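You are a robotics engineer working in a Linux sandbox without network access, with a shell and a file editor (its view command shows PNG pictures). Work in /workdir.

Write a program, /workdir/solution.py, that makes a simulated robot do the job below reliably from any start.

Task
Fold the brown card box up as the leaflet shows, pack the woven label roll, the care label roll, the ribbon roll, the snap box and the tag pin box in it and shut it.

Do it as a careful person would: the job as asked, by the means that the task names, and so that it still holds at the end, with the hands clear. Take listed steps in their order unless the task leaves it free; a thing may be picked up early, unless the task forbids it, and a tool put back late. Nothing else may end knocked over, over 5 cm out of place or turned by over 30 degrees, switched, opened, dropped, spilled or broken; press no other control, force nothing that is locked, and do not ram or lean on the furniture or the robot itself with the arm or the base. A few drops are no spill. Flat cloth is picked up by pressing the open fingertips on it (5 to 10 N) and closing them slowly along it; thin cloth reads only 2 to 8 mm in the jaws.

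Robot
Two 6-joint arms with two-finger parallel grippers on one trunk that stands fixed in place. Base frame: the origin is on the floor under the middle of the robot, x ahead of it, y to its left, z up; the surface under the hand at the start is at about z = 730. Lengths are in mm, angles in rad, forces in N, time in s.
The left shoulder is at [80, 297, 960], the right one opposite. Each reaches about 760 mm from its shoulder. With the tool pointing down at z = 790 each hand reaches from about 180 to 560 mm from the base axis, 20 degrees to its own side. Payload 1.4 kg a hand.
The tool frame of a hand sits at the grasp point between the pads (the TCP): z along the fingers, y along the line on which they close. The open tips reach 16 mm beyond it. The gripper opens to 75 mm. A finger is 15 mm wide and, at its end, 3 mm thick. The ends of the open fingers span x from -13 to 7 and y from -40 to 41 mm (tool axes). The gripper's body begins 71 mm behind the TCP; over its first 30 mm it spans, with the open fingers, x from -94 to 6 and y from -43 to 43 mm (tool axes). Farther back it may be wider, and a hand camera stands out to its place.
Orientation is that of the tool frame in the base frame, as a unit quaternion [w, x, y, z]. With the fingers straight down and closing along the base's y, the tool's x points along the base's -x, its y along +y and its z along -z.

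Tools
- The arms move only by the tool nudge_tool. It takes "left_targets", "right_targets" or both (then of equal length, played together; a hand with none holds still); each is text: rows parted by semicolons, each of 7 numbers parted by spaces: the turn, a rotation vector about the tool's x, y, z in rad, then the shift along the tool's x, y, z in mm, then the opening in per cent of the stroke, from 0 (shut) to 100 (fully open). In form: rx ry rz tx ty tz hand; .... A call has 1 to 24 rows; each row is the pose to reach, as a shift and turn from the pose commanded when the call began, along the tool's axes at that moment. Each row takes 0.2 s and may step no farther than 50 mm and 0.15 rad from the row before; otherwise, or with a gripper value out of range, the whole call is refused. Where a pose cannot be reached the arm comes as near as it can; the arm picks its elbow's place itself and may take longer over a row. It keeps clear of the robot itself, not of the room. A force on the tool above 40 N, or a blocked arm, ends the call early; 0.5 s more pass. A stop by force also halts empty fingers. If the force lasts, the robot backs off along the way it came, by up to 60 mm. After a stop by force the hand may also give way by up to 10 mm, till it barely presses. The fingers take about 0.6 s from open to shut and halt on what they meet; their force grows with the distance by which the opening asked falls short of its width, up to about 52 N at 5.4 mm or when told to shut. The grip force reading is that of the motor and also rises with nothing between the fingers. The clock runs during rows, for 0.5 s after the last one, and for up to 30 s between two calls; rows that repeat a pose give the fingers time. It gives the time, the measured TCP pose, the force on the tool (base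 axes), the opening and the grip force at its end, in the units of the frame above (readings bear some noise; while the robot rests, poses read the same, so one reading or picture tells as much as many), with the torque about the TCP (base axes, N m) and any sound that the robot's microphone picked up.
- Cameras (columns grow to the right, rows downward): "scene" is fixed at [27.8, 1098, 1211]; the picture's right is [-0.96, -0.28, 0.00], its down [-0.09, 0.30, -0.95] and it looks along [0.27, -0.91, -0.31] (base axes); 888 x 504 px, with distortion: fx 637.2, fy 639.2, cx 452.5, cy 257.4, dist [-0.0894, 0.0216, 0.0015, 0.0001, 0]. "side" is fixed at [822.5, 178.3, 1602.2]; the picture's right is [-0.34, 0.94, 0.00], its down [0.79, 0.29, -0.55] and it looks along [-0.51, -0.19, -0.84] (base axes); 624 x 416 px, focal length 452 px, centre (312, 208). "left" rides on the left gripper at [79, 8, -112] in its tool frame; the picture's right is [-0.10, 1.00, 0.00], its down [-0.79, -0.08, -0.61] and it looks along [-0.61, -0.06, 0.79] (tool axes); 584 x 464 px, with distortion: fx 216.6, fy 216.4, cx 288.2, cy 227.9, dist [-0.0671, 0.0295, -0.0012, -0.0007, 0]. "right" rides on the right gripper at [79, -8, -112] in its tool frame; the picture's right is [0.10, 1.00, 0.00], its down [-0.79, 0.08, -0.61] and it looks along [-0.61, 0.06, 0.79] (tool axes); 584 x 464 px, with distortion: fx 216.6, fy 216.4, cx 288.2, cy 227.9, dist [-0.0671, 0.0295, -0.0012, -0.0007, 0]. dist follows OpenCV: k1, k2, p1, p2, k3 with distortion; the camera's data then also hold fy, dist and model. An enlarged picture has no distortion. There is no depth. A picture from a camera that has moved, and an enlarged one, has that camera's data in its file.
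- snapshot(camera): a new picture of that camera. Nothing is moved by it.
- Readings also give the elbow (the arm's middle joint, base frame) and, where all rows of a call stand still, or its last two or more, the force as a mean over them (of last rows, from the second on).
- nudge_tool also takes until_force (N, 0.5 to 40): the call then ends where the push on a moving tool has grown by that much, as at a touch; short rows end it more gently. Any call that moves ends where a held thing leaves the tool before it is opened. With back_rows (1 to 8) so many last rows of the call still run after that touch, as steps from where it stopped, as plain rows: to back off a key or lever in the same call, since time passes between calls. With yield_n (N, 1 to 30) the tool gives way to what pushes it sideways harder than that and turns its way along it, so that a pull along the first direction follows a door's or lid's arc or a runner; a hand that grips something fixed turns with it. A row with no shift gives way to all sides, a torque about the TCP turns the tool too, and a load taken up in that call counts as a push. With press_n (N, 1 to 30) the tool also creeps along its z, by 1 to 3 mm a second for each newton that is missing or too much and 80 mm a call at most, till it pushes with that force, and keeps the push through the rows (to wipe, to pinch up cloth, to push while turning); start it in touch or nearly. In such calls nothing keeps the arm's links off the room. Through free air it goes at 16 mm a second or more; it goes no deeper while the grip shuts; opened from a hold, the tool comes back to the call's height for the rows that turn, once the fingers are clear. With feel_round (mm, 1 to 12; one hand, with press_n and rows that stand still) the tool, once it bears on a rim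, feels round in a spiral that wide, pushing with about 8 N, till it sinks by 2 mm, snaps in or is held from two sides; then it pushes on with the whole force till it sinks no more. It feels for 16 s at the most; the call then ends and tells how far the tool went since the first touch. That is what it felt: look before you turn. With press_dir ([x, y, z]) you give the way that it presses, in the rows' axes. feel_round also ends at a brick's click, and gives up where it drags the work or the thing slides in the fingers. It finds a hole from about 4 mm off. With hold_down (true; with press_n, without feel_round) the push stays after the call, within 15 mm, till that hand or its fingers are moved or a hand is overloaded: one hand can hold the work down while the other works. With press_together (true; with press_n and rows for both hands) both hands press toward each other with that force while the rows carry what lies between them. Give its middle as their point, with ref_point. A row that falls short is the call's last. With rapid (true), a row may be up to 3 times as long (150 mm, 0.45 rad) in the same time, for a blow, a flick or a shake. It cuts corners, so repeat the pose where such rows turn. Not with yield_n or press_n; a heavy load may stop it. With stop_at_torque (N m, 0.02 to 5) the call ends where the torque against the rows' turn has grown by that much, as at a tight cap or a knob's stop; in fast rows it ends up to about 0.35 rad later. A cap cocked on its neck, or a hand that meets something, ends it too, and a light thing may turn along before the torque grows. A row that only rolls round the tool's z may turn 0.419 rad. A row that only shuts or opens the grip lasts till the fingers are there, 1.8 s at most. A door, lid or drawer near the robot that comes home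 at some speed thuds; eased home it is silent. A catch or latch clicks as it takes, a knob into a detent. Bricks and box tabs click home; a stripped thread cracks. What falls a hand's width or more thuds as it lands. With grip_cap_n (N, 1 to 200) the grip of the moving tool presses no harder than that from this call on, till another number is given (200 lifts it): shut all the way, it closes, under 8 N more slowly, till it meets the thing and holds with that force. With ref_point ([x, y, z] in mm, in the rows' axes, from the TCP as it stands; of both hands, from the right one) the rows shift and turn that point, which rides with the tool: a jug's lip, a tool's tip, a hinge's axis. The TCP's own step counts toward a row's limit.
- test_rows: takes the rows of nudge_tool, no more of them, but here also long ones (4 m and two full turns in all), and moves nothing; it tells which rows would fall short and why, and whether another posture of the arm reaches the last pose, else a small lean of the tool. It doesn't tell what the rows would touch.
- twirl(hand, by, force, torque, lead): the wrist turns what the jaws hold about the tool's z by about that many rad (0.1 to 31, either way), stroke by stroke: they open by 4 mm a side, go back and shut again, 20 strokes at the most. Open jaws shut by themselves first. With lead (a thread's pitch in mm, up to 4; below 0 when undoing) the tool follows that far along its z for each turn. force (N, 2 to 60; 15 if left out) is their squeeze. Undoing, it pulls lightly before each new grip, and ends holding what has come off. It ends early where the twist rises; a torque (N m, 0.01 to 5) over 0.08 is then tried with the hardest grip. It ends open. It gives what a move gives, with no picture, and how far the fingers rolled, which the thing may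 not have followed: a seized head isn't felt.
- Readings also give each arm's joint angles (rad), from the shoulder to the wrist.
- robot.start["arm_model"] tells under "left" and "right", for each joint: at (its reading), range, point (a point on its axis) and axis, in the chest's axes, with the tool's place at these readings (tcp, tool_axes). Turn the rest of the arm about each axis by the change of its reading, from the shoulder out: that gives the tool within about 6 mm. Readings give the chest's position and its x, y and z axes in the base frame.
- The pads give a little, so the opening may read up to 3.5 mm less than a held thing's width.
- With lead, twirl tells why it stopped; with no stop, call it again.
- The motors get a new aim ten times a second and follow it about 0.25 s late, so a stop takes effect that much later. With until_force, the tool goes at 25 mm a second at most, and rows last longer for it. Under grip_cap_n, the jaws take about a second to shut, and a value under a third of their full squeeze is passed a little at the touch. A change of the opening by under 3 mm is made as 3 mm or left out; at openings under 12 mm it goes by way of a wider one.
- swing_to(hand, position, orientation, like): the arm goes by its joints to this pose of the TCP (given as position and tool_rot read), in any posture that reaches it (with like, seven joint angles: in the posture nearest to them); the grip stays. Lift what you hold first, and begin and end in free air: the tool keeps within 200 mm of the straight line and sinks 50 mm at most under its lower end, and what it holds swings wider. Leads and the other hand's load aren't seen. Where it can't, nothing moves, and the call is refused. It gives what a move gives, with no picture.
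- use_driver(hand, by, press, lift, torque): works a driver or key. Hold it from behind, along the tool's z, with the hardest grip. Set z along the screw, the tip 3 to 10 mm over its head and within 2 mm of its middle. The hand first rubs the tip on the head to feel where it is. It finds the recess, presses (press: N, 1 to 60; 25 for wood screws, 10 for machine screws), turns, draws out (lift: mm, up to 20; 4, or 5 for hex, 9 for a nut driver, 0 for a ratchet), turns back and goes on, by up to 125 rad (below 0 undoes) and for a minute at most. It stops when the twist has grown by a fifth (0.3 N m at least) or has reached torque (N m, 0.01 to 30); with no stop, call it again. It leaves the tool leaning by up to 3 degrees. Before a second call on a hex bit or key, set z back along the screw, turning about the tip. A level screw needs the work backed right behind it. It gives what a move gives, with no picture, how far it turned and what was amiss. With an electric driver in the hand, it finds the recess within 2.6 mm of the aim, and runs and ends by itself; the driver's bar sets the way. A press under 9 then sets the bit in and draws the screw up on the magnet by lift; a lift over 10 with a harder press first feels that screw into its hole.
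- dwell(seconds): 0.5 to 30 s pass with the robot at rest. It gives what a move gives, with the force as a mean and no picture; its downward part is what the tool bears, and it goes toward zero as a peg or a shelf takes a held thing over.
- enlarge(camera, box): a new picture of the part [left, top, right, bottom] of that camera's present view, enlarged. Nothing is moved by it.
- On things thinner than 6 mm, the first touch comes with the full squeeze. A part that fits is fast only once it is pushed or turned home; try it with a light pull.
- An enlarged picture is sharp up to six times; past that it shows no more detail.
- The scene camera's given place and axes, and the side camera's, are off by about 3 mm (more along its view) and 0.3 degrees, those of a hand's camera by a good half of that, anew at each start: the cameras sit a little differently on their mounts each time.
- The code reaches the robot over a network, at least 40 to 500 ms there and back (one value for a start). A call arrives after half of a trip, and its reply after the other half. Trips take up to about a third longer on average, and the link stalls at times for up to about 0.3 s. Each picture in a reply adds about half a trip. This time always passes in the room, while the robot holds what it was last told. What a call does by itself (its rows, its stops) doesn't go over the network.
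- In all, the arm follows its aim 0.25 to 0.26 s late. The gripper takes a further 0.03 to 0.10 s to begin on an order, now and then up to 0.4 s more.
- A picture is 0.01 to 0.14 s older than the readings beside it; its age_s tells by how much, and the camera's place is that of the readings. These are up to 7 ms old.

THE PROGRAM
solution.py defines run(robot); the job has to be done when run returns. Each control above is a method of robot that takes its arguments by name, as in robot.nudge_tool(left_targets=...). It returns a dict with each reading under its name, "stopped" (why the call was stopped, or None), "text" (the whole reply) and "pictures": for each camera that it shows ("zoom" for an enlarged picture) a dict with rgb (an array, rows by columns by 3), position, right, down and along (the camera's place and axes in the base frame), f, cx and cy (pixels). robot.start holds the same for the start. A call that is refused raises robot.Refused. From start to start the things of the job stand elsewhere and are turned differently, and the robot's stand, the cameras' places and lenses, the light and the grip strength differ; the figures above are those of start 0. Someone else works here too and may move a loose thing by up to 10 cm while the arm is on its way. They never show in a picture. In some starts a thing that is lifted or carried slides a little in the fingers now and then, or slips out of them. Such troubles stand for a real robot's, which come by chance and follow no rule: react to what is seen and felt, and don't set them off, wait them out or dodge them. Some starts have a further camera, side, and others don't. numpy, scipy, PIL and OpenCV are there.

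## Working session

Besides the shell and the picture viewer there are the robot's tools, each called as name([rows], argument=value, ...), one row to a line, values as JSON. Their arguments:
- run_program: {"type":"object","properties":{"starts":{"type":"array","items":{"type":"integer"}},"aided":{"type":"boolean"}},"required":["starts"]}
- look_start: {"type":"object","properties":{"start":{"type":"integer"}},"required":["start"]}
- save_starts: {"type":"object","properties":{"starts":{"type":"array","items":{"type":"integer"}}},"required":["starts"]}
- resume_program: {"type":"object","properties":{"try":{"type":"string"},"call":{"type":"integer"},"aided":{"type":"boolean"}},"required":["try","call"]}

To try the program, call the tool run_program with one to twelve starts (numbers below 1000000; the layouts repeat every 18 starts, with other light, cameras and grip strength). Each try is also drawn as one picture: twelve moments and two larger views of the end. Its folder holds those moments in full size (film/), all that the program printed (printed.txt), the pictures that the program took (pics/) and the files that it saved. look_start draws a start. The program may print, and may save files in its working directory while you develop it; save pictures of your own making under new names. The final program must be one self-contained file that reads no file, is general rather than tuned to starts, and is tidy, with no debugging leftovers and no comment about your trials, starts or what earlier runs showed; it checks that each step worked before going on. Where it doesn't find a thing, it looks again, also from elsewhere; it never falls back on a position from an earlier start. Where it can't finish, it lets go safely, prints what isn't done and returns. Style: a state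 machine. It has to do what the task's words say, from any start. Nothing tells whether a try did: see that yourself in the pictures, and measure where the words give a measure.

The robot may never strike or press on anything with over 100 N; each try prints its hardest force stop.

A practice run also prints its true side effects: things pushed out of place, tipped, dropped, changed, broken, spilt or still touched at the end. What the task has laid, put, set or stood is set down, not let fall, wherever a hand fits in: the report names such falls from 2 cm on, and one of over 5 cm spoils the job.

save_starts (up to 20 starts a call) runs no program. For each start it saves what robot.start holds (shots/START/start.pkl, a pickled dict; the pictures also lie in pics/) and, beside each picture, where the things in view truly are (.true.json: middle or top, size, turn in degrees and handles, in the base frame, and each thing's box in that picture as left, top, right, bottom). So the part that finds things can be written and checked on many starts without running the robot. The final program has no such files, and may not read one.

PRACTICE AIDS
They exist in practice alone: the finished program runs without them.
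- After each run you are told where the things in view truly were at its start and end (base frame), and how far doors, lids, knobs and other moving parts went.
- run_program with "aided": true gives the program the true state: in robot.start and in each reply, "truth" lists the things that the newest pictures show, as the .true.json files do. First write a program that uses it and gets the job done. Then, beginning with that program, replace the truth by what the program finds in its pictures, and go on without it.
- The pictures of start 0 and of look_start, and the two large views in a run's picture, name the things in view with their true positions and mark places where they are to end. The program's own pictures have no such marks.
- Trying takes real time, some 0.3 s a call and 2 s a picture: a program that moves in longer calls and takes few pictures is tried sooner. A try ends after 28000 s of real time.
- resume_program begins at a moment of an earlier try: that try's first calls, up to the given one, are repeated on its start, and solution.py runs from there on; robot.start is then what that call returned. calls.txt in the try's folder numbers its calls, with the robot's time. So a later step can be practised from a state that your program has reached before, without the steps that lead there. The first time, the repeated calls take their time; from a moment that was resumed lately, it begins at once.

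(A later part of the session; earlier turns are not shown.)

```bash
cd /workdir; cat src/5_cell.py
```

```text
"§ Placing the arms"
"# An arm is a set of balls (x, y, z, radius in the tool's frame): two fingers, the gripper with its camera, the wrist and the forearm. GUARDS are the radii that keep one arm's command clear of the other's."
FINGER_BALLS=np.array([(0,0,11,5),(-3,1,0,9),(-8,2,-14,12),(-8,4,-32,14),(-30,4,-28,13),(-8,8,-48,17),(-40,8,-48,18),(-72,8,-52,17)],float)
PALM_BALLS=np.array([(x,y,-70,20) for x in(-78,-55,-32,-8) for y in(-24,0,24)]+[(-44,0,z,30) for z in(-100,-120,-140,-166,-185)]+[(88,0,-122,18)]+[(x,0,-122,8) for x in(0,18,36,54,70)],float)
RADII=np.r_[FINGER_BALLS[:,3],FINGER_BALLS[:,3],PALM_BALLS[:,3],[30]*3,[32]*3,25,[32]*9]
GUARDS=RADII+np.r_[[-10]*16,[-5]*3,[-14]*10,-8,2,2,5,-8,[-3]*5,0,0,6,0,3,1,7,[0]*9]
BULK=~np.isin(np.arange(len(RADII)),np.r_[0:5,8:13])
PARKED={hand:solve_arm(hand,tool([290,-MIRROR[hand]*330,960],-UP,[-1,0,0])) for hand in HANDS}
PRESS=22
Option=namedtuple('Option','value slack hand choice balls commanded')
def arm_balls(hand,q,width):
    T,points,axes=arm_chain(hand,q);elbow,cuff,wrist=points[2:5];inward=MIRROR[hand]*axes[4]
    finger=FINGER_BALLS[:,:3]+[0,width/2,0]
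    return np.vstack([apply(T,np.r_[finger,finger*[1,-1,1],PALM_BALLS[:,:3]]),wrist-np.outer([30,45,65],inward),cuff+np.outer([0,-20,20],axes[3]),(cuff+wrist)/2-40*inward,elbow+np.outer(np.linspace(0,0.9,9),cuff-elbow)])
def trunk_gap(balls): return(np.maximum(balls[...,0]-170,balls[...,2]-875)-RADII).min()
def arm_gap(one,other,radii=RADII):
    n=len(radii);distances=cdist(np.reshape(one,(-1,3)),np.reshape(other,(-1,3)))
    return(distances.reshape(-1,n,len(other),n).min((0,2))-radii[:,None]-radii).min()
def finger_gap(step,points):
    """How far the two wedge-shaped fingers stay from some points."""
    x,y,z=apply(inverse(step.pose),points).T;depth=16-z;y=np.abs(y)-step.width/2
    faces=[-depth,depth-71,x-7,(-x-6-0.85*depth)/1.31,-y,y-np.interp(depth,[0,26,66],[3,6,22])]
    return np.max(faces,0).min(initial=99)
def joint_path(hand,stations,width):
    rows=[]
    for a,b in zip(stations,stations[1:]):
        distance,angle=apart(forward(hand,a),forward(hand,b))
        n=int(max(np.abs(b-a).max()/0.13,distance/42,angle/0.13))+1
        rows+=[Row(q,np.zeros(6),width) for q in np.linspace(a,b,n+1)[1:]]
    return rows
def pressing(pose,force=PRESS): return Step(pose,0,-force*UP)
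class Cell(Rig):
    """The arms with what is known of the work place: the table's bounds, the box and the items."""
    def __init__(self,robot):
        super().__init__(robot)
        self.near_edge=250.0;self.far_bound=800.0;self.right_bound=-560.0;self.left_bound=450.0
        self.items={};self.packed={};self.hold=None;self.variety=0;self.random=np.random.default_rng(0)
    def places(self):
        """Where the items on the table and those in the box are, in the base frame."""
        return{**self.items,**{name:self.belief.box()@local for name,local in self.packed.items()}}
    def is_over_floor(self,place):
        x,y,_=apply(inverse(self.belief.box()),place[:3,3]);return abs(x)<96 and abs(y)<66
    def forget(self,name): self.items.pop(name,None);self.packed.pop(name,None)
    def note(self,name,place):
        self.forget(name)
        if self.is_over_floor(place): self.packed[name]=inverse(self.belief.box())@place
        else: self.items[name]=place
    def obstacles(self,changes=(),skip=()):
        """Points on the standing card and on the items' tops."""
        points=[self.belief.standing(changes,[name for name in skip if name in PANELS])]
        for name,place in self.places().items():
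            if name not in skip:
                rim=item_outline(name);n=1 if ITEMS[name].is_round else 6
                rim=np.linspace(rim,np.roll(rim,-1,0),n,endpoint=False).reshape(-1,3)
                points.append(apply(raised(place,ITEMS[name].height),np.r_[rim,0.6*rim[::2]]))
        return np.vstack(points)
    def room_gap(self,balls):
        """Behind the items stands the leaflet, and to their left lie other low things."""
        x,y,z=np.moveaxis(balls,-1,0)
        gaps=[self.far_bound-x,y-self.right_bound,np.maximum(self.left_bound-y,z-TABLE-60)]
        return min((np.min(gaps,0)-RADII).min(),trunk_gap(balls)-5)
    def rate(self,hand,steps,obstacles=()):
        """The least slack, in about mm, over some steps, and the arm's balls as they are and as commanded."""
        slack=25;balls=[];commanded=[]
        for step in steps:
            q=self.belief.motor_angles(hand,step.pose);margin=joint_margin(q)
            if margin<0.03: return -99,None,None
            arm=arm_balls(hand,q,step.width);balls.append(arm);commanded.append(arm)
            slack=min(slack,(margin-0.05)*100,(q[2]-0.5)*60,self.room_gap(arm),(arm[:,2]-RADII-TABLE)[BULK].min()-3)
            if step.force is not None:
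                give=load_torques(hand,q,step.wrench())/STIFFNESS;commanded[-1]=arm_balls(hand,q+give,step.width)
                lead=np.linalg.norm(commanded[-1][0]-arm[0])
                slack=min(slack,joint_margin(q+give)*100,trunk_gap(commanded[-1]),(MOST_LEAD+20-lead)/2)
            if len(obstacles): slack=min(slack,1.5*(cdist(arm[BULK],obstacles).min(1)-RADII[BULK]).min())
        return slack,np.array(balls),np.array(commanded)
    def options(self,choices,steps_of,cost_of,obstacles,hands=HANDS,alone=0):
        """Each hand's feasible choices, best first. The other hand is away during the first alone steps."""
        options=[]
        for choice in choices:
            steps=steps_of(choice)
            for hand in hands:
                slack,balls,commanded=self.rate(hand,steps,obstacles)
                if slack>-12:
                    value=slack+min(slack-4,0)-cost_of(choice)-self.variety*self.random.random()
                    options.append(Option(value,slack,hand,choice,balls[alone:],commanded[alone:]))
        return sorted(options,key=lambda option:-option.value)
    def holders(self,spots,obstacles,counter=np.zeros(3),z=HALF_CARD,sides=(-0.25,0,0.25,0.5),cost_of=lambda spot:0):
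        """Options for pressing the box down with shut fingers at one of some spots, as (pose, cost)."""
        def steps_of(choice):
            press=pressing(choice[0]);return[press,press.adding(counter),press.up(65)]
        tips=[(apply(self.belief.box(),[*spot,z]),cost_of(spot)) for spot in spots];options=[]
        for hand in HANDS:
            choices=[(leaning(hand,tip,out,MIRROR[hand]*side,roll),cost+8*out+8*abs(side)+abs(roll)) for(tip,cost),out,side,roll in product(tips,(0,0.25,0.5),sides,(-1.3,-0.65,0,0.65,1.3)) if tip[0]>self.near_edge+10]
            gaps=[finger_gap(pressing(pose),obstacles[obstacles[:,2]>TABLE+z+10]) for pose,_ in choices]
            choices=[(pose,cost+1.5*max(0,14-gap)) for(pose,cost),gap in zip(choices,gaps) if gap>4]
            options+=self.options(choices,steps_of,lambda choice:choice[1],obstacles,[hand])
        return sorted(options,key=lambda option:-option.value)
    @staticmethod
    def best(options):
        if not options: raise Trouble('no hand can get there')
        return options[0]
    @staticmethod
    def team(workers,helpers):
        """The best worker and helper that keep clear of each other."""
        best=(-np.inf,)
        for worker in workers[:24]:
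            for helper in helpers:
                value=worker.value+0.5*helper.value
                if value<=best[0]: break
                if helper.hand==worker.hand: continue
                gap=min(arm_gap(worker.balls,helper.balls)+4,arm_gap(worker.commanded,helper.commanded,GUARDS))
                value-=0.5*max(0,32-gap)+3*max(0,22-gap)
                if gap>10 and value>best[0]: best=(value,worker,helper,gap)
        if len(best)==1: raise Trouble('the hands cannot get there together')
        return best[1:]
    def route_gap(self,paths,obstacles):
        """The least clearance on the way when the hands play these paths together."""
        n=max(map(len,paths.values()));balls={};gap=np.inf
        for hand in HANDS:
            path=paths.get(hand,[self.wanted[hand]]);path=path+path[-1:]*(n-len(path))
            balls[hand]=arm=np.array([arm_balls(hand,row.q,row.width) for row in path])
            if hand in paths and n>2:
                way=arm[:-1];gap=min(gap,self.room_gap(way)+7,(way[...,2]-RADII).min()-TABLE-15)
                if len(obstacles): gap=min(gap,(cdist(way.reshape(-1,3),obstacles).min(1).reshape(n-1,-1)-RADII).min())
        return min(gap,*(arm_gap([a],[b])-15 for a,b in zip(*balls.values())))
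    def routes(self,hand,goal):
        start=self.wanted[hand].q;end=PARKED[hand] if goal is None else self.belief.motor_angles(hand,goal.pose)
        if joint_margin(end)<0: raise Trouble(f'the {hand} hand cannot reach {goal.pose[:3,3].round()}')
        ways=[[]]
        for height in(840,900,970):
            lifted=[solve_arm(hand,raised(T,max(0,height-T[2,3]))) for T in(forward(hand,start),forward(hand,end))]
            ways.append([q for q in lifted if joint_margin(q)>0])
        ways+=[[PARKED[hand]],ways[-1][:1]+[PARKED[hand]]+ways[-1][1:]]
        width=self.wanted[hand].width if goal is None else goal.width
        return[joint_path(hand,[start,*way,end],width) for way in ways]
    def travel(self,goals):
        """Take hands through free air to their goal steps; None stands for the parking place."""
        self.realign();obstacles=self.obstacles();routes=[self.routes(hand,goal) for hand,goal in goals.items()];best=(-np.inf,None)
        for paths in sorted(product(*routes),key=lambda paths:max(map(len,paths))):
            for waiting in[None]+list(goals)*(len(goals)>1):
                plan=dict(zip(goals,paths))
                if waiting: plan[waiting]=[self.wanted[waiting]]*(len(plan[OTHER[waiting]])*2//3)+plan[waiting]
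                gap=self.route_gap(plan,obstacles)
                if gap>6: return self.play(plan)
                if gap>best[0]: best=(gap,plan)
        self.play(best[1])
    def creep(self,hand,step,**options):
        """Go to a step in free air and make up for the arm's lag. Returns the shift that this took."""
        self.move(hand,[step],hold=1,**options)
        shift=frame(p=np.clip(0.8*(step.pose[:3,3]-self.pose(hand)[:3,3]),-8,8))
        self.move(hand,[step._replace(pose=shift@step.pose)],hold=1,**options)
        return shift
    def let_go(self,hand,height=65):
        """Take a pressing hand's load off, and lift it."""
        pose=self.aim(hand);self.move(hand,[Step(pose,None,-2*UP),Step(raised(pose,8)),Step(raised(pose,height))])
    def braced(self,hand,steps,hold_down,share=0.7,speed=80,hold=0,**options):
        """Move one hand while the other one holds the box down and meets a share of its level push."""
        path=self.line(hand,steps,speed);q=self.belief.motor_angles(OTHER[hand],hold_down.pose)
        brace=[Row(q,hold_down.adding(-share*row.wrench[:3]*[1,1,0]).wrench(),0) for row in path]
        self.play({hand:path,OTHER[hand]:brace},hold,**options)
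    def follow(self,hand,stages,tolerance,most,tries=3,speed=40):
        """Go through stages of steps, correcting the push by how far the hand lags after each stage."""
        extra=np.zeros(3)
        def corrected(step):
            force=step.force+extra;level=force[:2]*min(1,most/max(np.hypot(*force[:2]),1e-6))
            return step._replace(force=np.r_[level,np.clip(force[2],-24,10)])
        for stage in stages:
            goal=stage[-1];is_last=stage is stages[-1]
            for attempt in range(tries if is_last else 2):
                self.move(hand,[corrected(step) for step in(stage[-1:] if attempt else stage)],speed)
                lag=goal.point-self.reached(hand,goal);give=compliance(hand,self.joints(hand),goal.point)
                extra=corrected(goal).force-goal.force+0.8*np.linalg.solve(give,np.clip(lag,-18,18))
                if np.linalg.norm(lag)<(tolerance if is_last else 9): break
    def withdraw(self):
        """Take all loads off, let go of any card, and draw both hands back and up from where they are."""
        for hand in HANDS:
            self.wanted[hand]=self.wanted[hand]._replace(q=np.clip(self.joints(hand),JOINT_LOW+0.01,JOINT_HIGH-0.01))
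        with suppress(Trouble): self.move_both({hand:[Step(self.aim(hand))] for hand in HANDS},hold=1)
        for hand in sorted(HANDS,key=lambda hand:-self.pose(hand)[2,3]):
            here=Step(self.aim(hand));keeps=self.hold and self.hold.hand==hand
            if here.pose[2,3]>TABLE+(80 if keeps else 200): continue
            if not keeps and self.opening(hand)>self.wanted[hand].width+1.5: here=here._replace(width=min(OPEN,self.opening(hand)+16))
            for way in([here.back(30),here.back(30).up(60)],[here.up(70)],[here.back(60)])[int(bool(keeps)):]:
                with suppress(Trouble): self.move(hand,[here]*3+way,60);break
        self.realign()
    def settle_on(self,pictures,turn=0.6,least=0.55):
        """Fit the box in fresh pictures, searching the whole table if it is not where it was."""
        belief=self.belief;belief.loosen('box',[3,3,0.02]);belief.expect('lift',0,belief.part('lift',belief.prior))
        for name in('back','lid'): belief.loosen(name,1.5*(belief.angle('back')>10))
        if belief.fit(pictures,least=0.7)>=0.7: return True
        before=belief.mean.copy(),belief.cov.copy()
        for guess in(belief.locate(pictures,turn)[0],belief.part('box')):
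            belief.expect('box',guess,[12,12,0.07])
            if belief.fit(pictures,(26,18,12,8,5,4,3),least)>=least: return True
        belief.mean,belief.cov=before
        return False
    def look(self,*hands):
        """Check the box's pose with hovering hands' cameras just before they go down."""
        before=self.belief.box();self.play({hand:[self.wanted[hand]] for hand in hands})
        if not self.settle_on([self.snapshot(hand) for hand in hands]): raise Trouble('the box does not look as expected')
        distance,angle=apart(before,self.belief.box())
        if distance>14 or angle>0.08: raise Moved('the box has moved')
    def approach(self,hand,first,hold_down=None,height=60):
        """Hover over a first step and over the spot to hold down, and look. Returns that spot, corrected."""
        before=self.belief.box();helper=None if hold_down is None else hold_down.up(65)
        self.travel({hand:first.up(height),OTHER[hand]:helper});self.look(hand)
        return hold_down and hold_down._replace(pose=self.belief.box()@inverse(before)@hold_down.pose)
    def descend(self,hand,steps,hold_down,counter=np.zeros(3)):
        """The worker goes to its steps while the helper comes down and presses."""
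        down=[hold_down.up(3),hold_down.slack(),hold_down.adding(counter)]
        self.move_both({hand:steps,OTHER[hand]:down},75,hold=1)
    def viewpoint(self,hand,tip,lean):
        """A pose to look from, with the fingers leaning ahead (a tangent) by lean or as much as they must."""
        for ahead in np.arange(lean,1.3,0.1):
            pose=tool(tip,[ahead,0,-1],[-1,0,0]);q=self.belief.motor_angles(hand,pose)
            if joint_margin(q)>0.06 and q[2]>0.5: break
        return Step(pose,0)
    def watch(self,middle,height=300):
        """Pictures by both hands from above a point."""
        height=max(height,self.obstacles()[:,2].max(initial=0)-TABLE+165);goals={}
        for hand in HANDS:
            x,y=np.clip(middle[0],330,450),np.clip(middle[1],-150,150)-MIRROR[hand]*125
            goals[hand]=self.viewpoint(hand,[x+38,y,TABLE+height-134],-0.1)
        return self.pictures_from(goals)
    def pictures_from(self,goals):
        self.travel(goals);hands=[hand for hand in goals if goals[hand]];self.play({hand:[self.wanted[hand]] for hand in hands})
        return[self.snapshot(hand) for hand in hands]
    def calibrate(self):
        """View the flat blank in several postures, which tells how the joints' readings are off."""
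        x,y,_=self.belief.part('box')
        for hand in HANDS:
            m=MIRROR[hand];middle=np.array([np.clip(x,340,420),-m*np.clip(-m*y,0,220),TABLE])
            for shift,out,side,roll in(((0,-60*m,120),0,0,0.7*m),((60,-20*m,85),0.4,0.3*m,0),((0,10*m,80),0.2,-0.3*m,-0.8*m)):
                step=Step(leaning(hand,middle+shift,out,side,-roll),0)
                if self.rate(hand,[step])[0]>0: self.settle_on(self.pictures_from({hand:step,OTHER[hand]:None}))
    def observe(self,*creases):
        """Look at the box from above and measure some creases."""
        belief=self.belief;spot=np.mean([belief.crease(name)[:3,3] for name in creases]+[belief.box()[:3,3]],0)
        if creases:
            frames=panel_frames(belief.angles())
            spot[0]=min(apply(belief.box()@frames[name],outline_of(name))[:,0].min() for name in creases)+45
        for height in(300,350):
            pictures=self.watch(spot,height)
            if self.measure(pictures,creases): return pictures
        raise Trouble('the box was not recognised')
    def measure(self,pictures,creases):
        belief=self.belief;creases=[name for name in CREASES if name in creases]
        mean,cov=belief.mean.copy(),belief.cov.copy()
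        for _ in range(2*bool(creases)):
            self.settle_on(pictures,least=0.35);belief.scan(pictures,creases)
            found=belief.mean;belief.mean,belief.cov=mean.copy(),cov.copy()
            for block in('box',*creases): belief.expect(block,belief.part(block,found),[5,5,0.03] if block=='box' else 1.5)
            if belief.fit(pictures,(13,8,5,4,3),0.85)>=0.85: return True
        return self.settle_on(pictures)
```

```bash
cd /workdir; cat src/4_rig.py; cat dev/tail.py; cat dev/L.sh
```

```text
"§ Moving the soft arms"
class Step(namedtuple('Step','pose width force point',defaults=(None,None,None))):
    """A tool pose with the jaws' opening, and the force that the hand is to put on a point."""
    def wrench(self):
        if self.force is None: return np.zeros(6)
        point=tip_of(self.pose) if self.point is None else self.point
        return np.r_[self.force,np.cross((point-self.pose[:3,3])/1000,self.force)]
    def adding(self,force): return self._replace(force=force+(0 if self.force is None else self.force))
    def slack(self): return self._replace(force=None)
    def up(self,height): return Step(raised(self.pose,height),self.width)
    def back(self,distance): return Step(backed(self.pose,distance),self.width)
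Row=namedtuple('Row','q wrench width')
"# An arm whose command is much farther ahead of it than this counts as blocked."
MOST_LEAD=132
def rows_text(origin,poses,widths):
    rows=[]
    for T,width in zip(poses,widths):
        D=inverse(origin)@T;percent=np.clip(100*width/OPEN,0,100)
        rows.append(' '.join(f'{v:.5f}' for v in(*to_rotvec(D[:3,:3]),*D[:3,3],percent)))
    return '; '.join(rows)
def split_long_rows(last,targets):
    """Cut each hand's (pose, width) targets into rows that are short enough, keeping the hands in step."""
    rows={hand:[] for hand in targets};last=dict(last)
    for together in zip(*targets.values()):
        spans=np.array([apart(last[hand],T) for hand,(T,_) in zip(targets,together)])
        n=int((spans/[49,0.147]).max())+1
        for hand,(T,width) in zip(targets,together):
            rows[hand]+=[(between(last[hand],T,(i+1)/n),width) for i in range(n)];last[hand]=T
    return rows
class Rig:
    """Both arms. It keeps account of what was commanded, as all motion is relative to that."""
    def __init__(self,robot):
        self.robot=robot;self.reply=robot.start;self.belief=Belief(robot.start)
        self.commanded={hand:read_pose(self.reply,hand) for hand in HANDS}
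        self.wanted={hand:Row(self.joints(hand),np.zeros(6),OPEN) for hand in HANDS}
        self.heading={hand:np.zeros(6) for hand in HANDS}
        self.adrift=set();self.clicks=0
    def call(self,name,**arguments):
        try: reply=getattr(self.robot,name)(**arguments)
        except self.robot.Refused as refusal: raise Trouble(f'{name} was refused: {refusal}') from refusal
        if 'left_position' in reply: self.reply=reply
        self.clicks+=sum(line.count('click') for line in re.findall('heard:.*',reply['text']))
        return reply
    def snapshot(self,camera):
        return self.belief.picture(camera,self.call('snapshot',camera=camera)['pictures'][camera])
    def joints(self,hand):
        fine=solve_arm(hand,read_pose(self.reply,hand));coarse=np.delete(self.reply[hand+'_joint angles'],2)
        return fine if fine is not None and np.abs(fine-coarse).max()<0.004 else coarse
    def opening(self,hand): return self.reply[hand+'_gripper_width']
    def pose(self,hand): return self.belief.true_pose(hand,self.joints(hand))
    def aim(self,hand): return self.belief.true_pose(hand,self.wanted[hand].q)
    def reached(self,hand,step):
        """Where the step's point of contact has really got to."""
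        return apply(self.pose(hand)@inverse(step.pose),tip_of(step.pose) if step.point is None else step.point)
    def command_for(self,hand,row):
        """The pose to command so that the arm, with its friction, bears the row's load at the row's angles."""
        torques=load_torques(hand,row.q,row.wrench);give=torques/STIFFNESS
        friction=(FRICTION+LOAD_FRICTION*np.abs(torques-weight_torques(hand,row.q)))*self.heading[hand]+BIAS
        lead=apart(forward(hand,row.q+friction+give),forward(hand,row.q))[0]
        q=row.q+friction+give/max(1,lead/MOST_LEAD,np.abs(give).max()/0.45)
        return forward(hand,np.clip(q,JOINT_LOW+0.002,JOINT_HIGH-0.002))
    def take_stock(self):
        """After a stop both hands are commanded to where they are."""
        self.adrift=set(HANDS)
        for hand in HANDS:
            self.commanded[hand]=read_pose(self.reply,hand);self.heading[hand]=np.zeros(6)
            self.wanted[hand]=Row(self.joints(hand),np.zeros(6),self.wanted[hand].width)
    def send(self,targets,carrying=False,**options):
        """Play (pose, width) targets. Card that slips from the jaws is no trouble; a carried item is."""
        rows=split_long_rows(self.commanded,targets)
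        while left:=len(next(iter(rows.values()))):
            n=-(-left//-(-left//24))
            texts={hand+'_targets':rows_text(self.commanded[hand],*zip(*rows[hand][:n])) for hand in rows}
            reply=self.call('nudge_tool',**texts,**options)
            if reply['stopped'] and(carrying or 'left the tool' not in reply['text']):
                self.take_stock();raise Trouble(f"stopped: {reply['stopped']}")
            if reply['stopped']:
                n=int(re.search(r'in row (\d+)',reply['text'])[1])-1
                rest={hand:rows.get(hand,[(self.commanded[hand],self.wanted[hand].width)]*left)[n:] for hand in HANDS}
                self.commanded={hand:read_pose(reply,hand) for hand in HANDS};self.adrift=set(HANDS)
                rows=split_long_rows(self.commanded,rest);continue
            self.commanded.update({hand:rows[hand][n-1][0] for hand in rows})
            self.check_reach(reply,rows);rows={hand:rows[hand][n:] for hand in rows}
    def check_reach(self,reply,hands):
        misses=[float(mm) for mm in re.findall(r'short by ([\d.]+) mm',reply['text'])]
        if misses: self.adrift|=set(hands)
        if misses and max(misses)>14:
            for hand in hands:
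                self.wanted[hand]=self.wanted[hand]._replace(q=self.joints(hand))
                self.commanded[hand]=self.command_for(hand,self.wanted[hand])
            raise Trouble('a pose was out of reach')
    def realign(self):
        """Give hands whose commanded pose is in doubt an absolute one. They must be in free air."""
        for hand in sorted(self.adrift):
            q=self.wanted[hand].q;T=forward(hand,q);turn=np.roll(Rotation.from_matrix(T[:3,:3]).as_quat(),1)
            self.adrift.discard(hand)
            self.call('swing_to',hand=hand,position=T[:3,3].tolist(),orientation=turn.tolist(),like=np.insert(q,2,0).tolist())
            self.commanded[hand]=T;self.heading[hand]=np.zeros(6)
    def play(self,paths,hold=0,**options):
        """Play each hand's rows together, and keep the last for hold more rows."""
        n=max(len(path) for path in paths.values())+hold;targets={hand:[] for hand in paths}
        for hand,path in paths.items():
            for row in path+path[-1:]*(n-len(path)):
                self.heading[hand]=np.clip(self.heading[hand]+(row.q-self.wanted[hand].q)/0.003,-1,1)
                self.wanted[hand]=row
                targets[hand].append((self.command_for(hand,row),row.width))
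        self.send(targets,**options)
    def line(self,hand,steps,speed=80,turn=0.6):
        """Rows that go straight from step to step."""
        rows=[];start=self.aim(hand);_,load,width=self.wanted[hand]
        for step in steps:
            width=width if step.width is None else step.width;change=step.wrench()-load;distance,angle=apart(start,step.pose)
            n=int(max(5*distance/speed,5*angle/turn,np.linalg.norm(change)/7)-1e-4)+1
            for t in np.arange(1,n+1)/n:
                q=self.belief.motor_angles(hand,between(start,step.pose,t))
                if joint_margin(q)<0: raise Trouble(f'the {hand} hand cannot reach {step.pose[:3,3].round()}')
                rows.append(Row(q,load+t*change,width))
            start,load=step.pose,load+change
        return rows
    def move(self,hand,steps,speed=80,turn=0.6,hold=0,**options):
        self.play({hand:self.line(hand,steps,speed,turn)},hold,**options)
    def move_both(self,steps,speed=80,hold=0,**options):
        self.play({hand:self.line(hand,steps[hand],speed) for hand in steps},hold,**options)
    def stay(self,hand,rows,**options): self.play({hand:[self.wanted[hand]]*rows},**options)
exec(open('/workdir/dev/hooks.py').read())
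import pickle,functools,traceback
TRUE={'front wall':'front','wall top':'top','inner wall':'inner','back wall':'back','right lid wing':'right wing','left lid wing':'left wing','lid flap':'flap'}
AB=lambda n:''.join(w[0] for w in n.split()) if ' ' in n else n
OFFS=[];TRUTH={};COUNT=[0];SHARES=[]
class Stop(BaseException): pass
_call=Rig.call
def call(s,name,**a):
    COUNT[0]+=1;r=_call(s,name,**a)
    if 'blocked' in str(r.get('stopped')):
        h='left' if 'left' in r['stopped'] else 'right';note('BLOCK',(100*(solve_arm(h,s.command_for(h,s.wanted[h]))-s.joints(h))).round(),(100*(s.wanted[h].q-s.joints(h))).round())
    if name=='nudge_tool':
        for h in HANDS:
            if h+'_targets' in a and np.abs(s.wanted[h].wrench).max()>8:
                v=np.array(a[h+'_targets'].split(';')[-1].split(),float);T=s.commanded[h]@twist_frame(v);q=solve_arm(h,T)
                if q is not None: OFFS.append(np.r_[COUNT[0],'blocked' in str(r.get('stopped')) and h in r['stopped'],q-s.joints(h),apart(T,read_pose(r,h)),r[h+'_contact_force'],s.wanted[h].wrench[:3]])
    if r.get('stopped'): note('STOP@%d'%COUNT[0],str(r['stopped'])[:40])
    if 'heard' in r['text']: note('@%d'%COUNT[0],*re.findall('heard:.*',r['text']))
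    if 'short by' in r['text']: note('SHORT@%d'%COUNT[0],max(map(float,re.findall(r'short by ([\d.]+) mm',r['text'])),default=0))
    if name=='snapshot':
        for t in r.get('truth') or[]:
            n=t['name']
            if n=='brown card box': TRUTH['box']=(COUNT[0],np.r_[t['centre'][:2],np.radians(t['yaw'])])
            elif 'now' in t and n.startswith('brown'): TRUTH[TRUE.get(n[15:],n[15:])]=(COUNT[0],t['now'])
            elif n in ITEMS: TRUTH[n]=(COUNT[0],np.r_[t['centre'],t['yaw'],t['tilt']])
    return r
Rig.call=call
def fresh(): return{k:v for k,(n,v) in TRUTH.items() if n>=COUNT[0]-1}
_picture=Belief.picture
def picture(s,camera,shot):
    p=_picture(s,camera,shot);p.shot=shot;return p
Belief.picture=picture
around(Belief,'fit',lambda r,*a:SHARES.append(r))
def boxerr(b):
    t=fresh().get('box')
    return None if t is None else np.r_[b.part('box')[:2]-t[:2],np.degrees(wrap(b.part('box')[2]-t[2]))]
def dump(kind,s,pictures,**k):
    b=s.belief;shots=[(p.camera,{**p.shot,'rgb':cv2.imencode('.png',np.ascontiguousarray(p.shot['rgb']))[1]}) for p in pictures]
    return dict(kind=kind,mean=b.mean.copy(),cov=b.cov.copy(),mount=b.mount,shots=shots,truth=fresh(),places=s.places(),**k)
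_settle=Cell.settle_on;INSIDE=[0]
def settle_on(s,pictures,*a,**k):
    if INSIDE[0]: return _settle(s,pictures,*a,**k)
    d=dump('look',s,pictures);SHARES.clear();r=_settle(s,pictures,*a,**k);e=boxerr(s.belief)
    if not r or len(SHARES)>1 or e is not None and np.abs(e).max()>6: note('LOOK@%d'%COUNT[0],r,tuple(SHARES),e);pickle.dump(d,open('l%04d.pkl'%COUNT[0],'wb'))
    return r
Cell.settle_on=settle_on
_measure=Cell.measure;SHOWN={}
def measure(s,pictures,creases):
    b=s.belief;d=dump('measure',s,pictures,creases=creases);pickle.dump(d,open('m%04d.pkl'%COUNT[0],'wb'));t=fresh();SHARES.clear()
    if 'truth' in OPT:
        for k in CREASES:
            if k in t: b.expect(k,t[k],1.5)
    INSIDE[0]=1
    try: r=_measure(s,pictures,creases)
    finally: INSIDE[0]=0
    flush();e=boxerr(b);A=b.angles()
    note('  @%d'%COUNT[0],'' if r else 'FAIL','%.2f'%SHARES[-1],'%.0f,%.0f,%.0f'%(*b.part('box')[:2],np.degrees(b.part('box')[2])),'' if e is None or np.abs(e).max()<5 else e)
    for k in CREASES:
        if k in creases or k in t and abs(t[k]-A[k])>5 or abs(t.get(k,A[k])-SHOWN.get(k,0))>4: note(AB(k)+'=%.0f'%A[k]+('/%.0f'%t[k] if k in t else ''));SHOWN[k]=t.get(k,A[k])
    return r
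Cell.measure=measure
_spot=spot_items
def spot_items(cell,p,names,middle,half):
    r=_spot(cell,p,names,middle,half);t=fresh();bad=False
    for n in names:
        if n in r and n in t:
            e=r[n][1][:2,3]-t[n][:2];dy=0 if ITEMS[n].is_round else np.degrees(wrap(2*(yaw_of(r[n][1])-np.radians(t[n][3]))))/2
            if np.abs(e).max()>8 or abs(dy)>7: note('ITEM@%d'%COUNT[0],AB(n),r[n][0],e,dy)
        elif n not in r and half[0]<200: note('MISS@%d'%COUNT[0],AB(n))
    pickle.dump(dump('items',cell,[p],names=names,middle=middle,half=half),open('i%04d.pkl'%COUNT[0],'wb'))
    return r
Cell.note=(lambda f:lambda s,n,p:(f(s,n,p),n in s.packed and np.abs(s.packed[n][:2,3]-SHOWN.get(n,999)).max()>3 and(note(AB(n),s.packed[n][:2,3].round()),SHOWN.update({n:s.packed[n][:2,3]}))))(Cell.note)
KEYS='commanded heading adrift near_edge far_bound right_bound left_bound items packed variety'.split()
def save(j,name):
    c=j.cell;d={k:getattr(c,k) for k in KEYS};r={k:v for k,v in c.reply.items() if k.startswith(HANDS) or k=='t'}
    d.update(wanted={h:tuple(w) for h,w in c.wanted.items()},hold=c.hold and tuple(c.hold),reply=r,mean=c.belief.mean,cov=c.belief.cov,mount=c.belief.mount,tries=dict(j.tries),prised=j.prised,in_doubt=j.in_doubt,state=name,count=COUNT[0])
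    pickle.dump(d,open('s%04d.pkl'%COUNT[0],'wb'))
def state(name):
    f=getattr(Job,name)
    @functools.wraps(f)
    def g(j):
        flush();save(j,name);note('[%d]'%COUNT[0])
        if name==OPT.get('until') or COUNT[0]>int(OPT.get('calls',1500)): raise Stop
        try: return f(j)
        finally: flush()
    setattr(Job,name,g)
for _n in'survey clear sides ears front cover back pack shut check'.split(): state(_n)
if 'extra' in OPT: exec(open('/workdir/dev/'+OPT['extra']).read())
def run(robot):
    d=pickle.load(open(OPT['resume'],'rb')) if 'resume' in OPT else None
    if d:
        class Proxy:
            start=pickle.load(open('/workdir/shots/0/start.pkl','rb'))
            def __getattr__(s,k): return getattr(robot,k)
        j=Job(Proxy());c=j.cell;b=c.belief
        for k in KEYS+['reply']: setattr(c,k,d[k])
        c.wanted={h:Row(*w) for h,w in d['wanted'].items()};c.hold=d['hold'] and Hold(*d['hold']);b.mean,b.cov,b.mount=d['mean'],d['cov'],d['mount']
        j.tries=Counter(d['tries']);j.prised=d['prised'];j.in_doubt=d['in_doubt'];j.state=getattr(j,d['state']);COUNT[0]=d['count'];SHOWN.update(b.angles())
    else: j=Job(robot)
    try: j.run();flush();print('DONE',COUNT[0],j.cell.reply.get('t'))
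    except GiveUp as e: flush();j.abandon(e)
    except Stop: flush();print('stopped at',COUNT[0])
    except Exception: flush();print(''.join(traceback.format_exc().splitlines(True)[-10:]))
    np.save('offs.npy',np.array(OFFS));print(' '*2500)
_prise=prise;_pl=Rig.play;INP=[0]
def prise(cell,name):
    INP[0]=1
    try: return _prise(cell,name)
    finally: INP[0]=0
def play_(s,paths,*a,**k):
    _pl(s,paths,*a,**k)
    if INP[0]:
        for h in paths:
            if s.wanted[h].wrench[2]<-5: note('(%.1f z%.0f w%.0f)'%(np.degrees(s.pose(h)[2,1]-s.aim(h)[2,1])*np.sign(s.aim(h)[:3,1]@(s.aim(h)[:3,3]-s.belief.box()@[0,0,0,1]@np.eye(4)[:,:3])),tip_of(s.pose(h))[2]-tip_of(s.aim(h))[2],s.opening(h)))
Rig.play=play_
if 'trace' in OPT:
    WATCH=OPT['trace'].split(',');_play=Rig.play
    def play(s,paths,*a,**k):
        n=int(OPT.get('split',999));m=max(map(len,paths.values()))
        if m>n and any(s.aim(h)[2,3]<TABLE+60 and s.belief.true_pose(h,paths[h][-1].q)[2,3]<TABLE+60 for h in paths):
            play(s,{h:p[:n] for h,p in paths.items()},**k);return play(s,{h:p[n:] or p[-1:] for h,p in paths.items()},*a,**k)
        _play(s,paths,*a,**k);low=[h for h in paths if s.pose(h)[2,3]<TABLE+int(OPT.get('low',85))]
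        if not low: return
        flush();Bi=inverse(s.belief.box());n=COUNT[0];s.call('snapshot',camera=OPT.get('cam',low[0]));t=fresh()
        f=lambda v:','.join('%.0f'%x for x in v)
        print('   %d'%n,*['%s=%.0f'%(w,v) for w in WATCH for k,v in t.items() if AB(k)==w],*['| %s %s want %s w%.0f F%s m%s'%(h[0],f(apply(Bi,tip_of(s.pose(h)))),f(apply(Bi,tip_of(s.aim(h)))),s.opening(h),f(Bi[:3,:3]@s.wanted[h].wrench[:3]),f(Bi[:3,:3]@s.reply[h+'_contact_force'])) for h in low[:int(OPT.get('hands',1))]])
    Rig.play=play

if 'run_x' in globals(): run=run_x
L () 
{ 
    sed -E "s/'//g; s/ +/ /g; s/\[ /[/g; s/\.([] ])/\1/g; s/ z -?[0-9.]+ -?[0-9.]+\]/]/g; s/ \(\[[^)]*\)//g; s/LOOK@[0-9]+ True \([0-9.]+\) \[[^]]*\]//g; s/ @[0-9]+ (1.0[0-9]|0.9[0-9]) / /; s/\[[-0-9.]+ [-0-9.]+ [-0-9.]+\]//" $1/printed.txt | awk '/^\[[0-9]+\] ?$/{p=$0;next}{if(NF)printf "%s%s",(/^>|^hold|^[a-z]+:|^Not|^stop|^DONE/?"\n":" "),p $0;p=""}' | cut -c1-${2:-200}
}
```

```bash
cd /workdir; cat src/7_packing.py; sed -n 1,216p src/1_base.py | grep -n "" | sed -n 1,216p | cut -c1-260 | grep -E "def |class |^[0-9]+:[A-Z_,]+=" | cut -d: -f2- | cut -c1-200
```

```text
"§ Moving the items"
SURE=0.8
PLAY=11
AMPLE=14
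CLEAR=38
CARRY_HEIGHTS=(35,62,90,130,180)
GRASP_LEANS=(-15,0,8,16,24,31,37,42,47)
class Hold(namedtuple('Hold','name hand lean turn')):
    """How a hand holds an item: the fingers lean by so many degrees, in a plane turned from the item's x."""
    def span(self): return ITEMS[self.name].size[int(abs(np.cos(self.turn))>0.7)]
    def bearing(self,point): return np.arctan2(point[1]+MIRROR[self.hand]*300,point[0]-60)
    def roll(self,place): return wrap(yaw_of(place)+self.turn-self.bearing(place[:3,3]))
    def step(self,point,yaw,width):
        """The jaws round the item when the middle of its underside is at point."""
        c,s=cos_sin(self.lean);ahead=rot_z(yaw)[:,0];along=s*ahead-c*UP
        tip=point+4*s*ahead+(7+3*abs(s))*UP
        return Step(tool(tip,along,-ahead),width)
    def at(self,place,width): return self.step(place[:3,3],yaw_of(place)+self.turn,width)
def hold_slack(cell,hold,place,obstacles):
    """The slack with which a hand can pick an item up at a place, or set it down there."""
    if abs(hold.roll(place))>1.9: return -99
    step=hold.at(place,hold.span()+PLAY);slack=cell.rate(hold.hand,[step,step.up(70)],obstacles)[0]
    return min(slack,2*finger_gap(step,obstacles)-4,AMPLE)
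def hold_value(cell,hold,place,slack):
    awkward=abs(hold.lean)/8+abs(hold.roll(place))
    return slack+2*min(slack-3,0)-awkward-cell.variety*cell.random.random()
def spot_items(cell,picture,names,middle,half):
    """Look for items round a point, on the table and in the box. Returns the sure finds as (score, place)."""
    camera=cell.belief.camera(picture);finds={}
    for name in names:
        score,place=find_item(name,picture,camera,middle,half,TABLE)
        if score>=SURE and cell.is_over_floor(place):
            score,place=find_item(name,picture,camera,place[:3,3],(15,15),TABLE+2*HALF_CARD)
        if score>=SURE: finds[name]=(score,place)
    return finds
def search(cell,names):
    """Look over the table from one place after another until the items are found. Returns those missing."""
    best={};names=list(names)
    for name in names: cell.forget(name)
    for x,sideways,lean in((490,125,0.45),(480,340,0.45),(400,125,0),(380,340,0),(520,220,0.7)):
        height=max(TABLE+165,cell.obstacles()[:,2].max(initial=0)+50)
        goals={hand:cell.viewpoint(hand,[x,-MIRROR[hand]*sideways,height],lean) for hand in HANDS}
        for picture in cell.pictures_from(goals):
            eye=cell.belief.camera(picture)[:3,3]
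            for name,(score,place) in spot_items(cell,picture,names,eye+[110+160*lean,0,0],(230,260)).items():
                value=min(score,1.3)-np.linalg.norm(place[:3,3]-eye)/500
                if value>best.get(name,(-np.inf,))[0]: best[name]=(value,place)
        if len(best)==len(names) and(sideways>300 or min(value for value,_ in best.values())>0.5): break
    for name,(_,place) in best.items(): cell.note(name,place)
    return[name for name in names if name not in best]
def slot_places(cell,hold):
    """The free slots with the ways to lie in them, as (place, cost). The awkward near slot goes first."""
    item=ITEMS[hold.name];taken=[local[:2,3] for name,local in cell.packed.items() if name!=hold.name]
    room=cdist(item.slots,taken+[(0,999)]).min(1);box=cell.belief.box()
    slots=[slot for slot,gap in zip(item.slots,room) if gap>=min(47,room.max())]
    turns=np.radians(np.arange(0,360,15 if item.is_round else 180))
    return[(box@frame(rot_z(turn),[*slot,HALF_CARD]),slot[0]*box[0,0]/12) for slot,turn in product(slots,turns)]
def spare_places(cell,name,origin,zone,later):
    """Free places on the table outside a zone, as (place, cost). They should be handy among later obstacles."""
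    x,y=np.meshgrid(np.arange(cell.far_bound-42,max(300,cell.near_edge+60),-12),np.arange(cell.right_bound+65,cell.left_bound-50,12))
    spots=np.c_[x.ravel(),y.ravel()];others=[place[:2,3] for place in cell.items.values()]
    room=np.minimum(cdist(spots,zone).min(1)-CLEAR-4,cdist(spots,others+[(0,0)]).min(1)-70)
    reach=np.hypot(spots[:,0]-60,np.abs(spots[:,1])-300)
    costs=np.maximum(0,20-room)/4+np.maximum(0,reach-540)/8+np.linalg.norm(spots-origin,axis=1)/80;chosen=[]
    for i in np.argsort(costs):
        if room[i]>0 and reach[i]<660 and all(np.linalg.norm(spots[i]-spots[j])>45 for j in chosen): chosen.append(i)
    is_round=ITEMS[name].is_round;places=[]
    holds=[Hold(name,hand,lean,np.radians(turn)) for hand,lean,turn in product(HANDS,(0,16,24),range(0,360,30) if is_round else(90,270))]
    for i in chosen[:22]:
        for yaw in range(0,360,30):
            place=frame(rot_z(np.radians(yaw)),[*spots[i],TABLE])
            if yaw==0 or not is_round: ease=max(hold_slack(cell,hold,place,later) for hold in holds)
            places.append((place,costs[i]+np.clip(8-ease,0,14)))
    return places
def best_place(cell,hold,spare):
    """The best place for a held item, in a slot or else among some spare places, as (slack, value, place)."""
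    obstacles=cell.obstacles(skip=[hold.name]);best=(-99,-np.inf,None)
    for place,cost in sorted(slot_places(cell,hold) if spare is None else spare,key=lambda entry:entry[1]):
        if AMPLE-cost<best[1]: break
        slack=hold_slack(cell,hold,place,obstacles);value=hold_value(cell,hold,place,slack)-cost
        if slack>-15 and value>best[1]: best=(slack,value,place)
    return best
def plan_hold(cell,name,spare=None):
    """The best hold for taking an item to a slot, or to a spare place. Returns it with its slack."""
    place=cell.places()[name];obstacles=cell.obstacles(skip=[name]);best=(-np.inf,None,-99);picks={}
    for hand,lean,turn in product(HANDS,GRASP_LEANS,np.arange(0,360,15 if ITEMS[name].is_round else 90)):
        hold=Hold(name,hand,lean,np.radians(turn));slack=hold_slack(cell,hold,place,obstacles)
        value=hold_value(cell,hold,place,slack);kind=(hand,lean,hold.span())
        if slack>-15 and value>picks.get(kind,(-np.inf,))[0]: picks[kind]=(value,hold,slack)
    for value,hold,slack in picks.values():
        slack_there,value_there,_=best_place(cell,hold,spare)
        if value+value_there>best[0]: best=(value+value_there,hold,min(slack,slack_there))
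    return best[1:]
def is_held(cell,hold): return -7<cell.opening(hold.hand)-hold.span()<4
def pick_up(cell,hold):
    """Look at an item from close by, take it, and check that it is in the jaws."""
    name,hand=hold.name,hold.hand;planned=place=cell.places()[name]
    obstacles=cell.obstacles(skip=[name])
    width=next((w for w in(OPEN,hold.span()+20) if finger_gap(hold.at(place,w),obstacles)>6),hold.span()+PLAY)
    cell.travel({hand:hold.at(place,width).up(90),OTHER[hand]:None})
    for height in(90,50):
        cell.move(hand,[hold.at(place,width).up(height)],hold=1);picture=cell.snapshot(hand)
        finds=spot_items(cell,picture,[name],place[:3,3],(30,30)) or spot_items(cell,picture,[name],place[:3,3],(130,130))
        if not finds and height<90: break
        if not finds: cell.forget(name);raise Moved(f'the {name} is not where it was')
        place=finds[name][1];turned=wrap(2*(yaw_of(place)-yaw_of(planned)))/2*(not ITEMS[name].is_round)
        place=frame(rot_z(yaw_of(planned)+turned),place[:3,3]);cell.note(name,place)
        if apart(place,planned)[0]>16 or abs(turned)>0.2: raise Moved(f'the {name} has moved')
    step=hold.at(place,width);step=step._replace(pose=cell.creep(hand,step.up(26))@step.pose)
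    cell.move(hand,[step],50,hold=1)
    if cell.pose(hand)[2,3]>hold.at(place,width).pose[2,3]+8: raise Trouble(f'the fingers did not get round the {name}')
    cell.move(hand,[step._replace(width=0)],hold=6,grip_cap_n=14)
    if not is_held(cell,hold): raise Trouble(f'the {name} was missed')
    cell.hold=hold;cell.forget(name)
    return place
def carry_way(cell,hold,start,end):
    """Steps from one place to above another, each as low as the things on the way allow."""
    obstacles=cell.obstacles();tall=obstacles[obstacles[:,2]>TABLE+55];detours=[[]];m=MIRROR[hold.hand]
    if len(tall):
        passes=sorted((tall[:,1].min()-25,tall[:,1].max()+35),key=lambda y:abs(y-start[1,3]))
        detours+=[[(tall[:,0].max()+66,y) for y in ys] for ys in(passes,passes[1:])]
    def at(point,roll,lean,height):
        return hold._replace(lean=lean).step(np.r_[point,TABLE+height],hold.bearing(point)+roll,0)
    def value_of(step):
        step=step._replace(width=hold.span())
        return min(0,cell.rate(hold.hand,[step],obstacles)[0]-6,finger_gap(step,obstacles)-8)-(step.pose[2,3]-TABLE)/20
    def lowest(point,roll,lean):
        least=obstacles[np.linalg.norm(obstacles[:,:2]-point,axis=1)<ITEMS[hold.name].size[0]/2+26,2].max(initial=0)-TABLE+12+abs(lean-hold.lean)/4
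        heights=[height for height in CARRY_HEIGHTS if height>=least] or[least]
        return max(heights,key=lambda height:value_of(at(point,roll,lean,height)))
    best=(-np.inf,None)
    for(more_roll,lean),detour in product(((0,hold.lean),(0,28),(0.45*m,28),(0.8*m,28)),detours):
        corners=np.array([start[:2,3],*detour,end[:2,3]])
        legs=[np.linspace(a,b,int(np.linalg.norm(b-a)/22)+2)[1:] for a,b in zip(corners,corners[1:])]
        points=np.vstack([corners[:1],*legs]);midway=np.minimum(1,2.2*np.sin(np.linspace(0,np.pi,len(points))))
        rolls=np.linspace(hold.roll(start),hold.roll(end),len(points))+midway*more_roll
        stations=list(zip(points,rolls,hold.lean+midway*(lean-hold.lean)))
        index=np.arange(len(stations))
        heights=([lowest(*station) for station in stations]-25*np.abs(index[:,None]-index)).max(1)
        steps=[at(*station,height) for station,height in zip(stations,heights)]
        values=[value_of(step) for step in steps];value=min(values)+sum(values)/16
        if value>best[0]: best=(value,steps)
        if min(values)>-4.8: break
    return best[1]
def set_down(cell,start,spare):
    """Carry the held item to a slot, or to a spare place, and let go once it stands."""
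    hold=cell.hold;hand=hold.hand;place=best_place(cell,hold,spare)[2]
    if place is None: raise Trouble(f'there is no place for the {hold.name}')
    way=carry_way(cell,hold,start,place)
    cell.move(hand,way[:1],60,carrying=True);cell.move(hand,way[1:],130,0.7,carrying=True)
    if spare is None:
        before=cell.belief.box();cell.look(hand);place=cell.belief.box()@inverse(before)@place
    if not is_held(cell,hold): raise Trouble(f'the {hold.name} has slipped out')
    step=hold.at(place,0);above=62 if spare is None else 25
    step=step._replace(pose=cell.creep(hand,step.up(above),carrying=True)@step.pose)
    cell.move(hand,[step.up(10)],60,carrying=True)
    cell.move(hand,[step.adding(-1.5*UP)],30,hold=1,carrying=True)
    if cell.pose(hand)[2,3]>hold.at(place,0).pose[2,3]+13: raise Trouble(f'the {hold.name} met something on its way down')
    opened=step._replace(width=hold.span()+PLAY);cell.hold=None;cell.note(hold.name,place)
    cell.move(hand,[step]+[opened]*4+[opened.up(25),opened.up(80)],60)
def fits(name,local):
    """Whether an item at this place in the box's frame leaves room for the lid's wings and flap."""
    x,y,_=apply(local,item_outline(name)).T
    return np.abs(x).max()<89 and y.min()>-54 and y.max()<65
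HANDS=('left','right')
OTHER={'left':'right','right':'left'}
MIRROR={'left':-1.0,'right':1.0}
TABLE=730.0
UP=np.array([0,0,1.0])
OPEN=75.0
class Trouble(Exception):
class Moved(Trouble):
def unit(v):
def wrap(angle): return (angle+np.pi)%(2*np.pi)-np.pi
def cos_sin(degrees): return np.cos(np.radians(degrees)),np.sin(np.radians(degrees))
def rot_x(a):
def rot_y(a):
def rot_z(a):
def from_rotvec(v): return Rotation.from_rotvec(v).as_matrix()
def to_rotvec(R): return Rotation.from_matrix(R).as_rotvec()
def frame(R=np.eye(3),p=(0,0,0)):
def twist_frame(x): return frame(from_rotvec(x[:3]),x[3:6])
def axes_frame(y,z,p): return frame(np.stack([np.cross(y,z),y,z],1),p)
def inverse(T): return frame(T[:3,:3].T,-T[:3,:3].T@T[:3,3])
def apply(T,points): return np.asarray(points)@T[:3,:3].T+T[:3,3]
def between(A,B,t):
def apart(A,B):
def raised(T,height): return frame(p=height*UP)@T
def backed(T,distance): return T@frame(p=[0,0,-distance])
def yaw_of(T): return np.arctan2(T[1,0],T[0,0])
def tip_of(T): return T[:3,3]+16*T[:3,2]
def tool(tip,z,x):
def leaning(hand,tip,out=0,side=0,roll=0):
JOINT_LOW=np.array([-2.583,-1.536,0.035,-1.536,0.035,-2.059])
JOINT_HIGH=np.array([3.019,2.059,3.054,1.536,3.107,2.059])
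STIFFNESS=np.array([80,80,80,10,10,10.0])
FRICTION=np.array([7.3,6.5,6.5,14,13.5,13])/1000
LOAD_FRICTION=np.array([2.3,2.3,2.4,10,12,10])/1000
BIAS=np.array([0,-2,-4.5,0,1,1])/1000
SAG=np.array([0,8,0,25,25,10])/1000
UPPER_ARM,FOREARM,WRIST=264.0,252.24,74.0
FLANGE=np.array([44,0,166.3])
def arm_chain(hand,q):
def forward(hand,q): return arm_chain(hand,q)[0]
def solve_arm(hand,T):
def joint_margin(q): return -9 if q is None else min((q-JOINT_LOW).min(),(JOINT_HIGH-q).min())
def point_jacobian(hand,q,point):
def compliance(hand,q,point):
def load_torques(hand,q,wrench):
def weight_torques(hand,q):
def read_pose(reply,hand):
def mirrored(outline): return [(-x,y) for x,y in outline[::-1]]
def symmetric(half): return half+mirrored(half)
SIDE=[(96.5,-63.5),(141.7,-63.5),(141.7,63.5),(96.5,63.5)]
FRONT_EAR=[(99.5,-63.3),(99.5,-122),(129.5,-122),(139.7,-102),(139.7,-63.3)]
BACK_EAR=[(139.7,63.3),(139.7,95),(129.5,115.5),(99.5,115.5),(99.5,63.3)]
WING=[(92.5,117.7),(99,118.5),(107,124),(115,133),(122,144),(129,158),(129,213.5),(92.5,227.7)]
INNER_HALF=[(35,-162),(37.5,-165),(69,-165),(71,-162),(91,-162),(93.5,-118.2)]
PANELS={
NAMES=list(PANELS)
CREASES=NAMES[1:]
SIDES=('right side','left side')
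EARS=('right front ear','left front ear','right back ear','left back ear')
WINGS=('right wing','left wing')
FRONT_WALL=('front','top','inner')
COVER=('back','lid','flap')+WINGS
HALF_CARD=1.5
ROLL_SLOTS=((-56,24),(0,26),(56,24))
CARTON_SLOTS=((-38,-27),(38,-27))
ITEMS={'woven label roll':Item((46,46),18,True,'black',ROLL_SLOTS),'care label roll':Item((46,46),20,True,'white',ROLL_SLOTS),'ribbon roll':Item((42,42),17,True,'red',ROLL_SLOTS),
def carried_by(name):
CARRIED={name:carried_by(name) for name in NAMES}
def outline_of(name,z=0.0):
def panel_frames(angles):
def fold_points(frames,panels,points):
def box_frame(pose): return frame(rot_z(pose[2]),[pose[0],pose[1],TABLE+HALF_CARD])
def sample_rims(step=5.0):
def sample_faces(step=12.0):
BLANK_CORNER=np.array([-150,-170])
def paint_blank():
def is_hidden(frames,eye,points):
BLANK=paint_blank()
RIM_PANEL,RIM_POINT,RIM_ALONG,RIM_NORMAL=sample_rims()
FACE_PANEL,FACE_POINT=sample_faces()
def item_outline(name,grow=0.0):
def item_distance(name,place,points):
```

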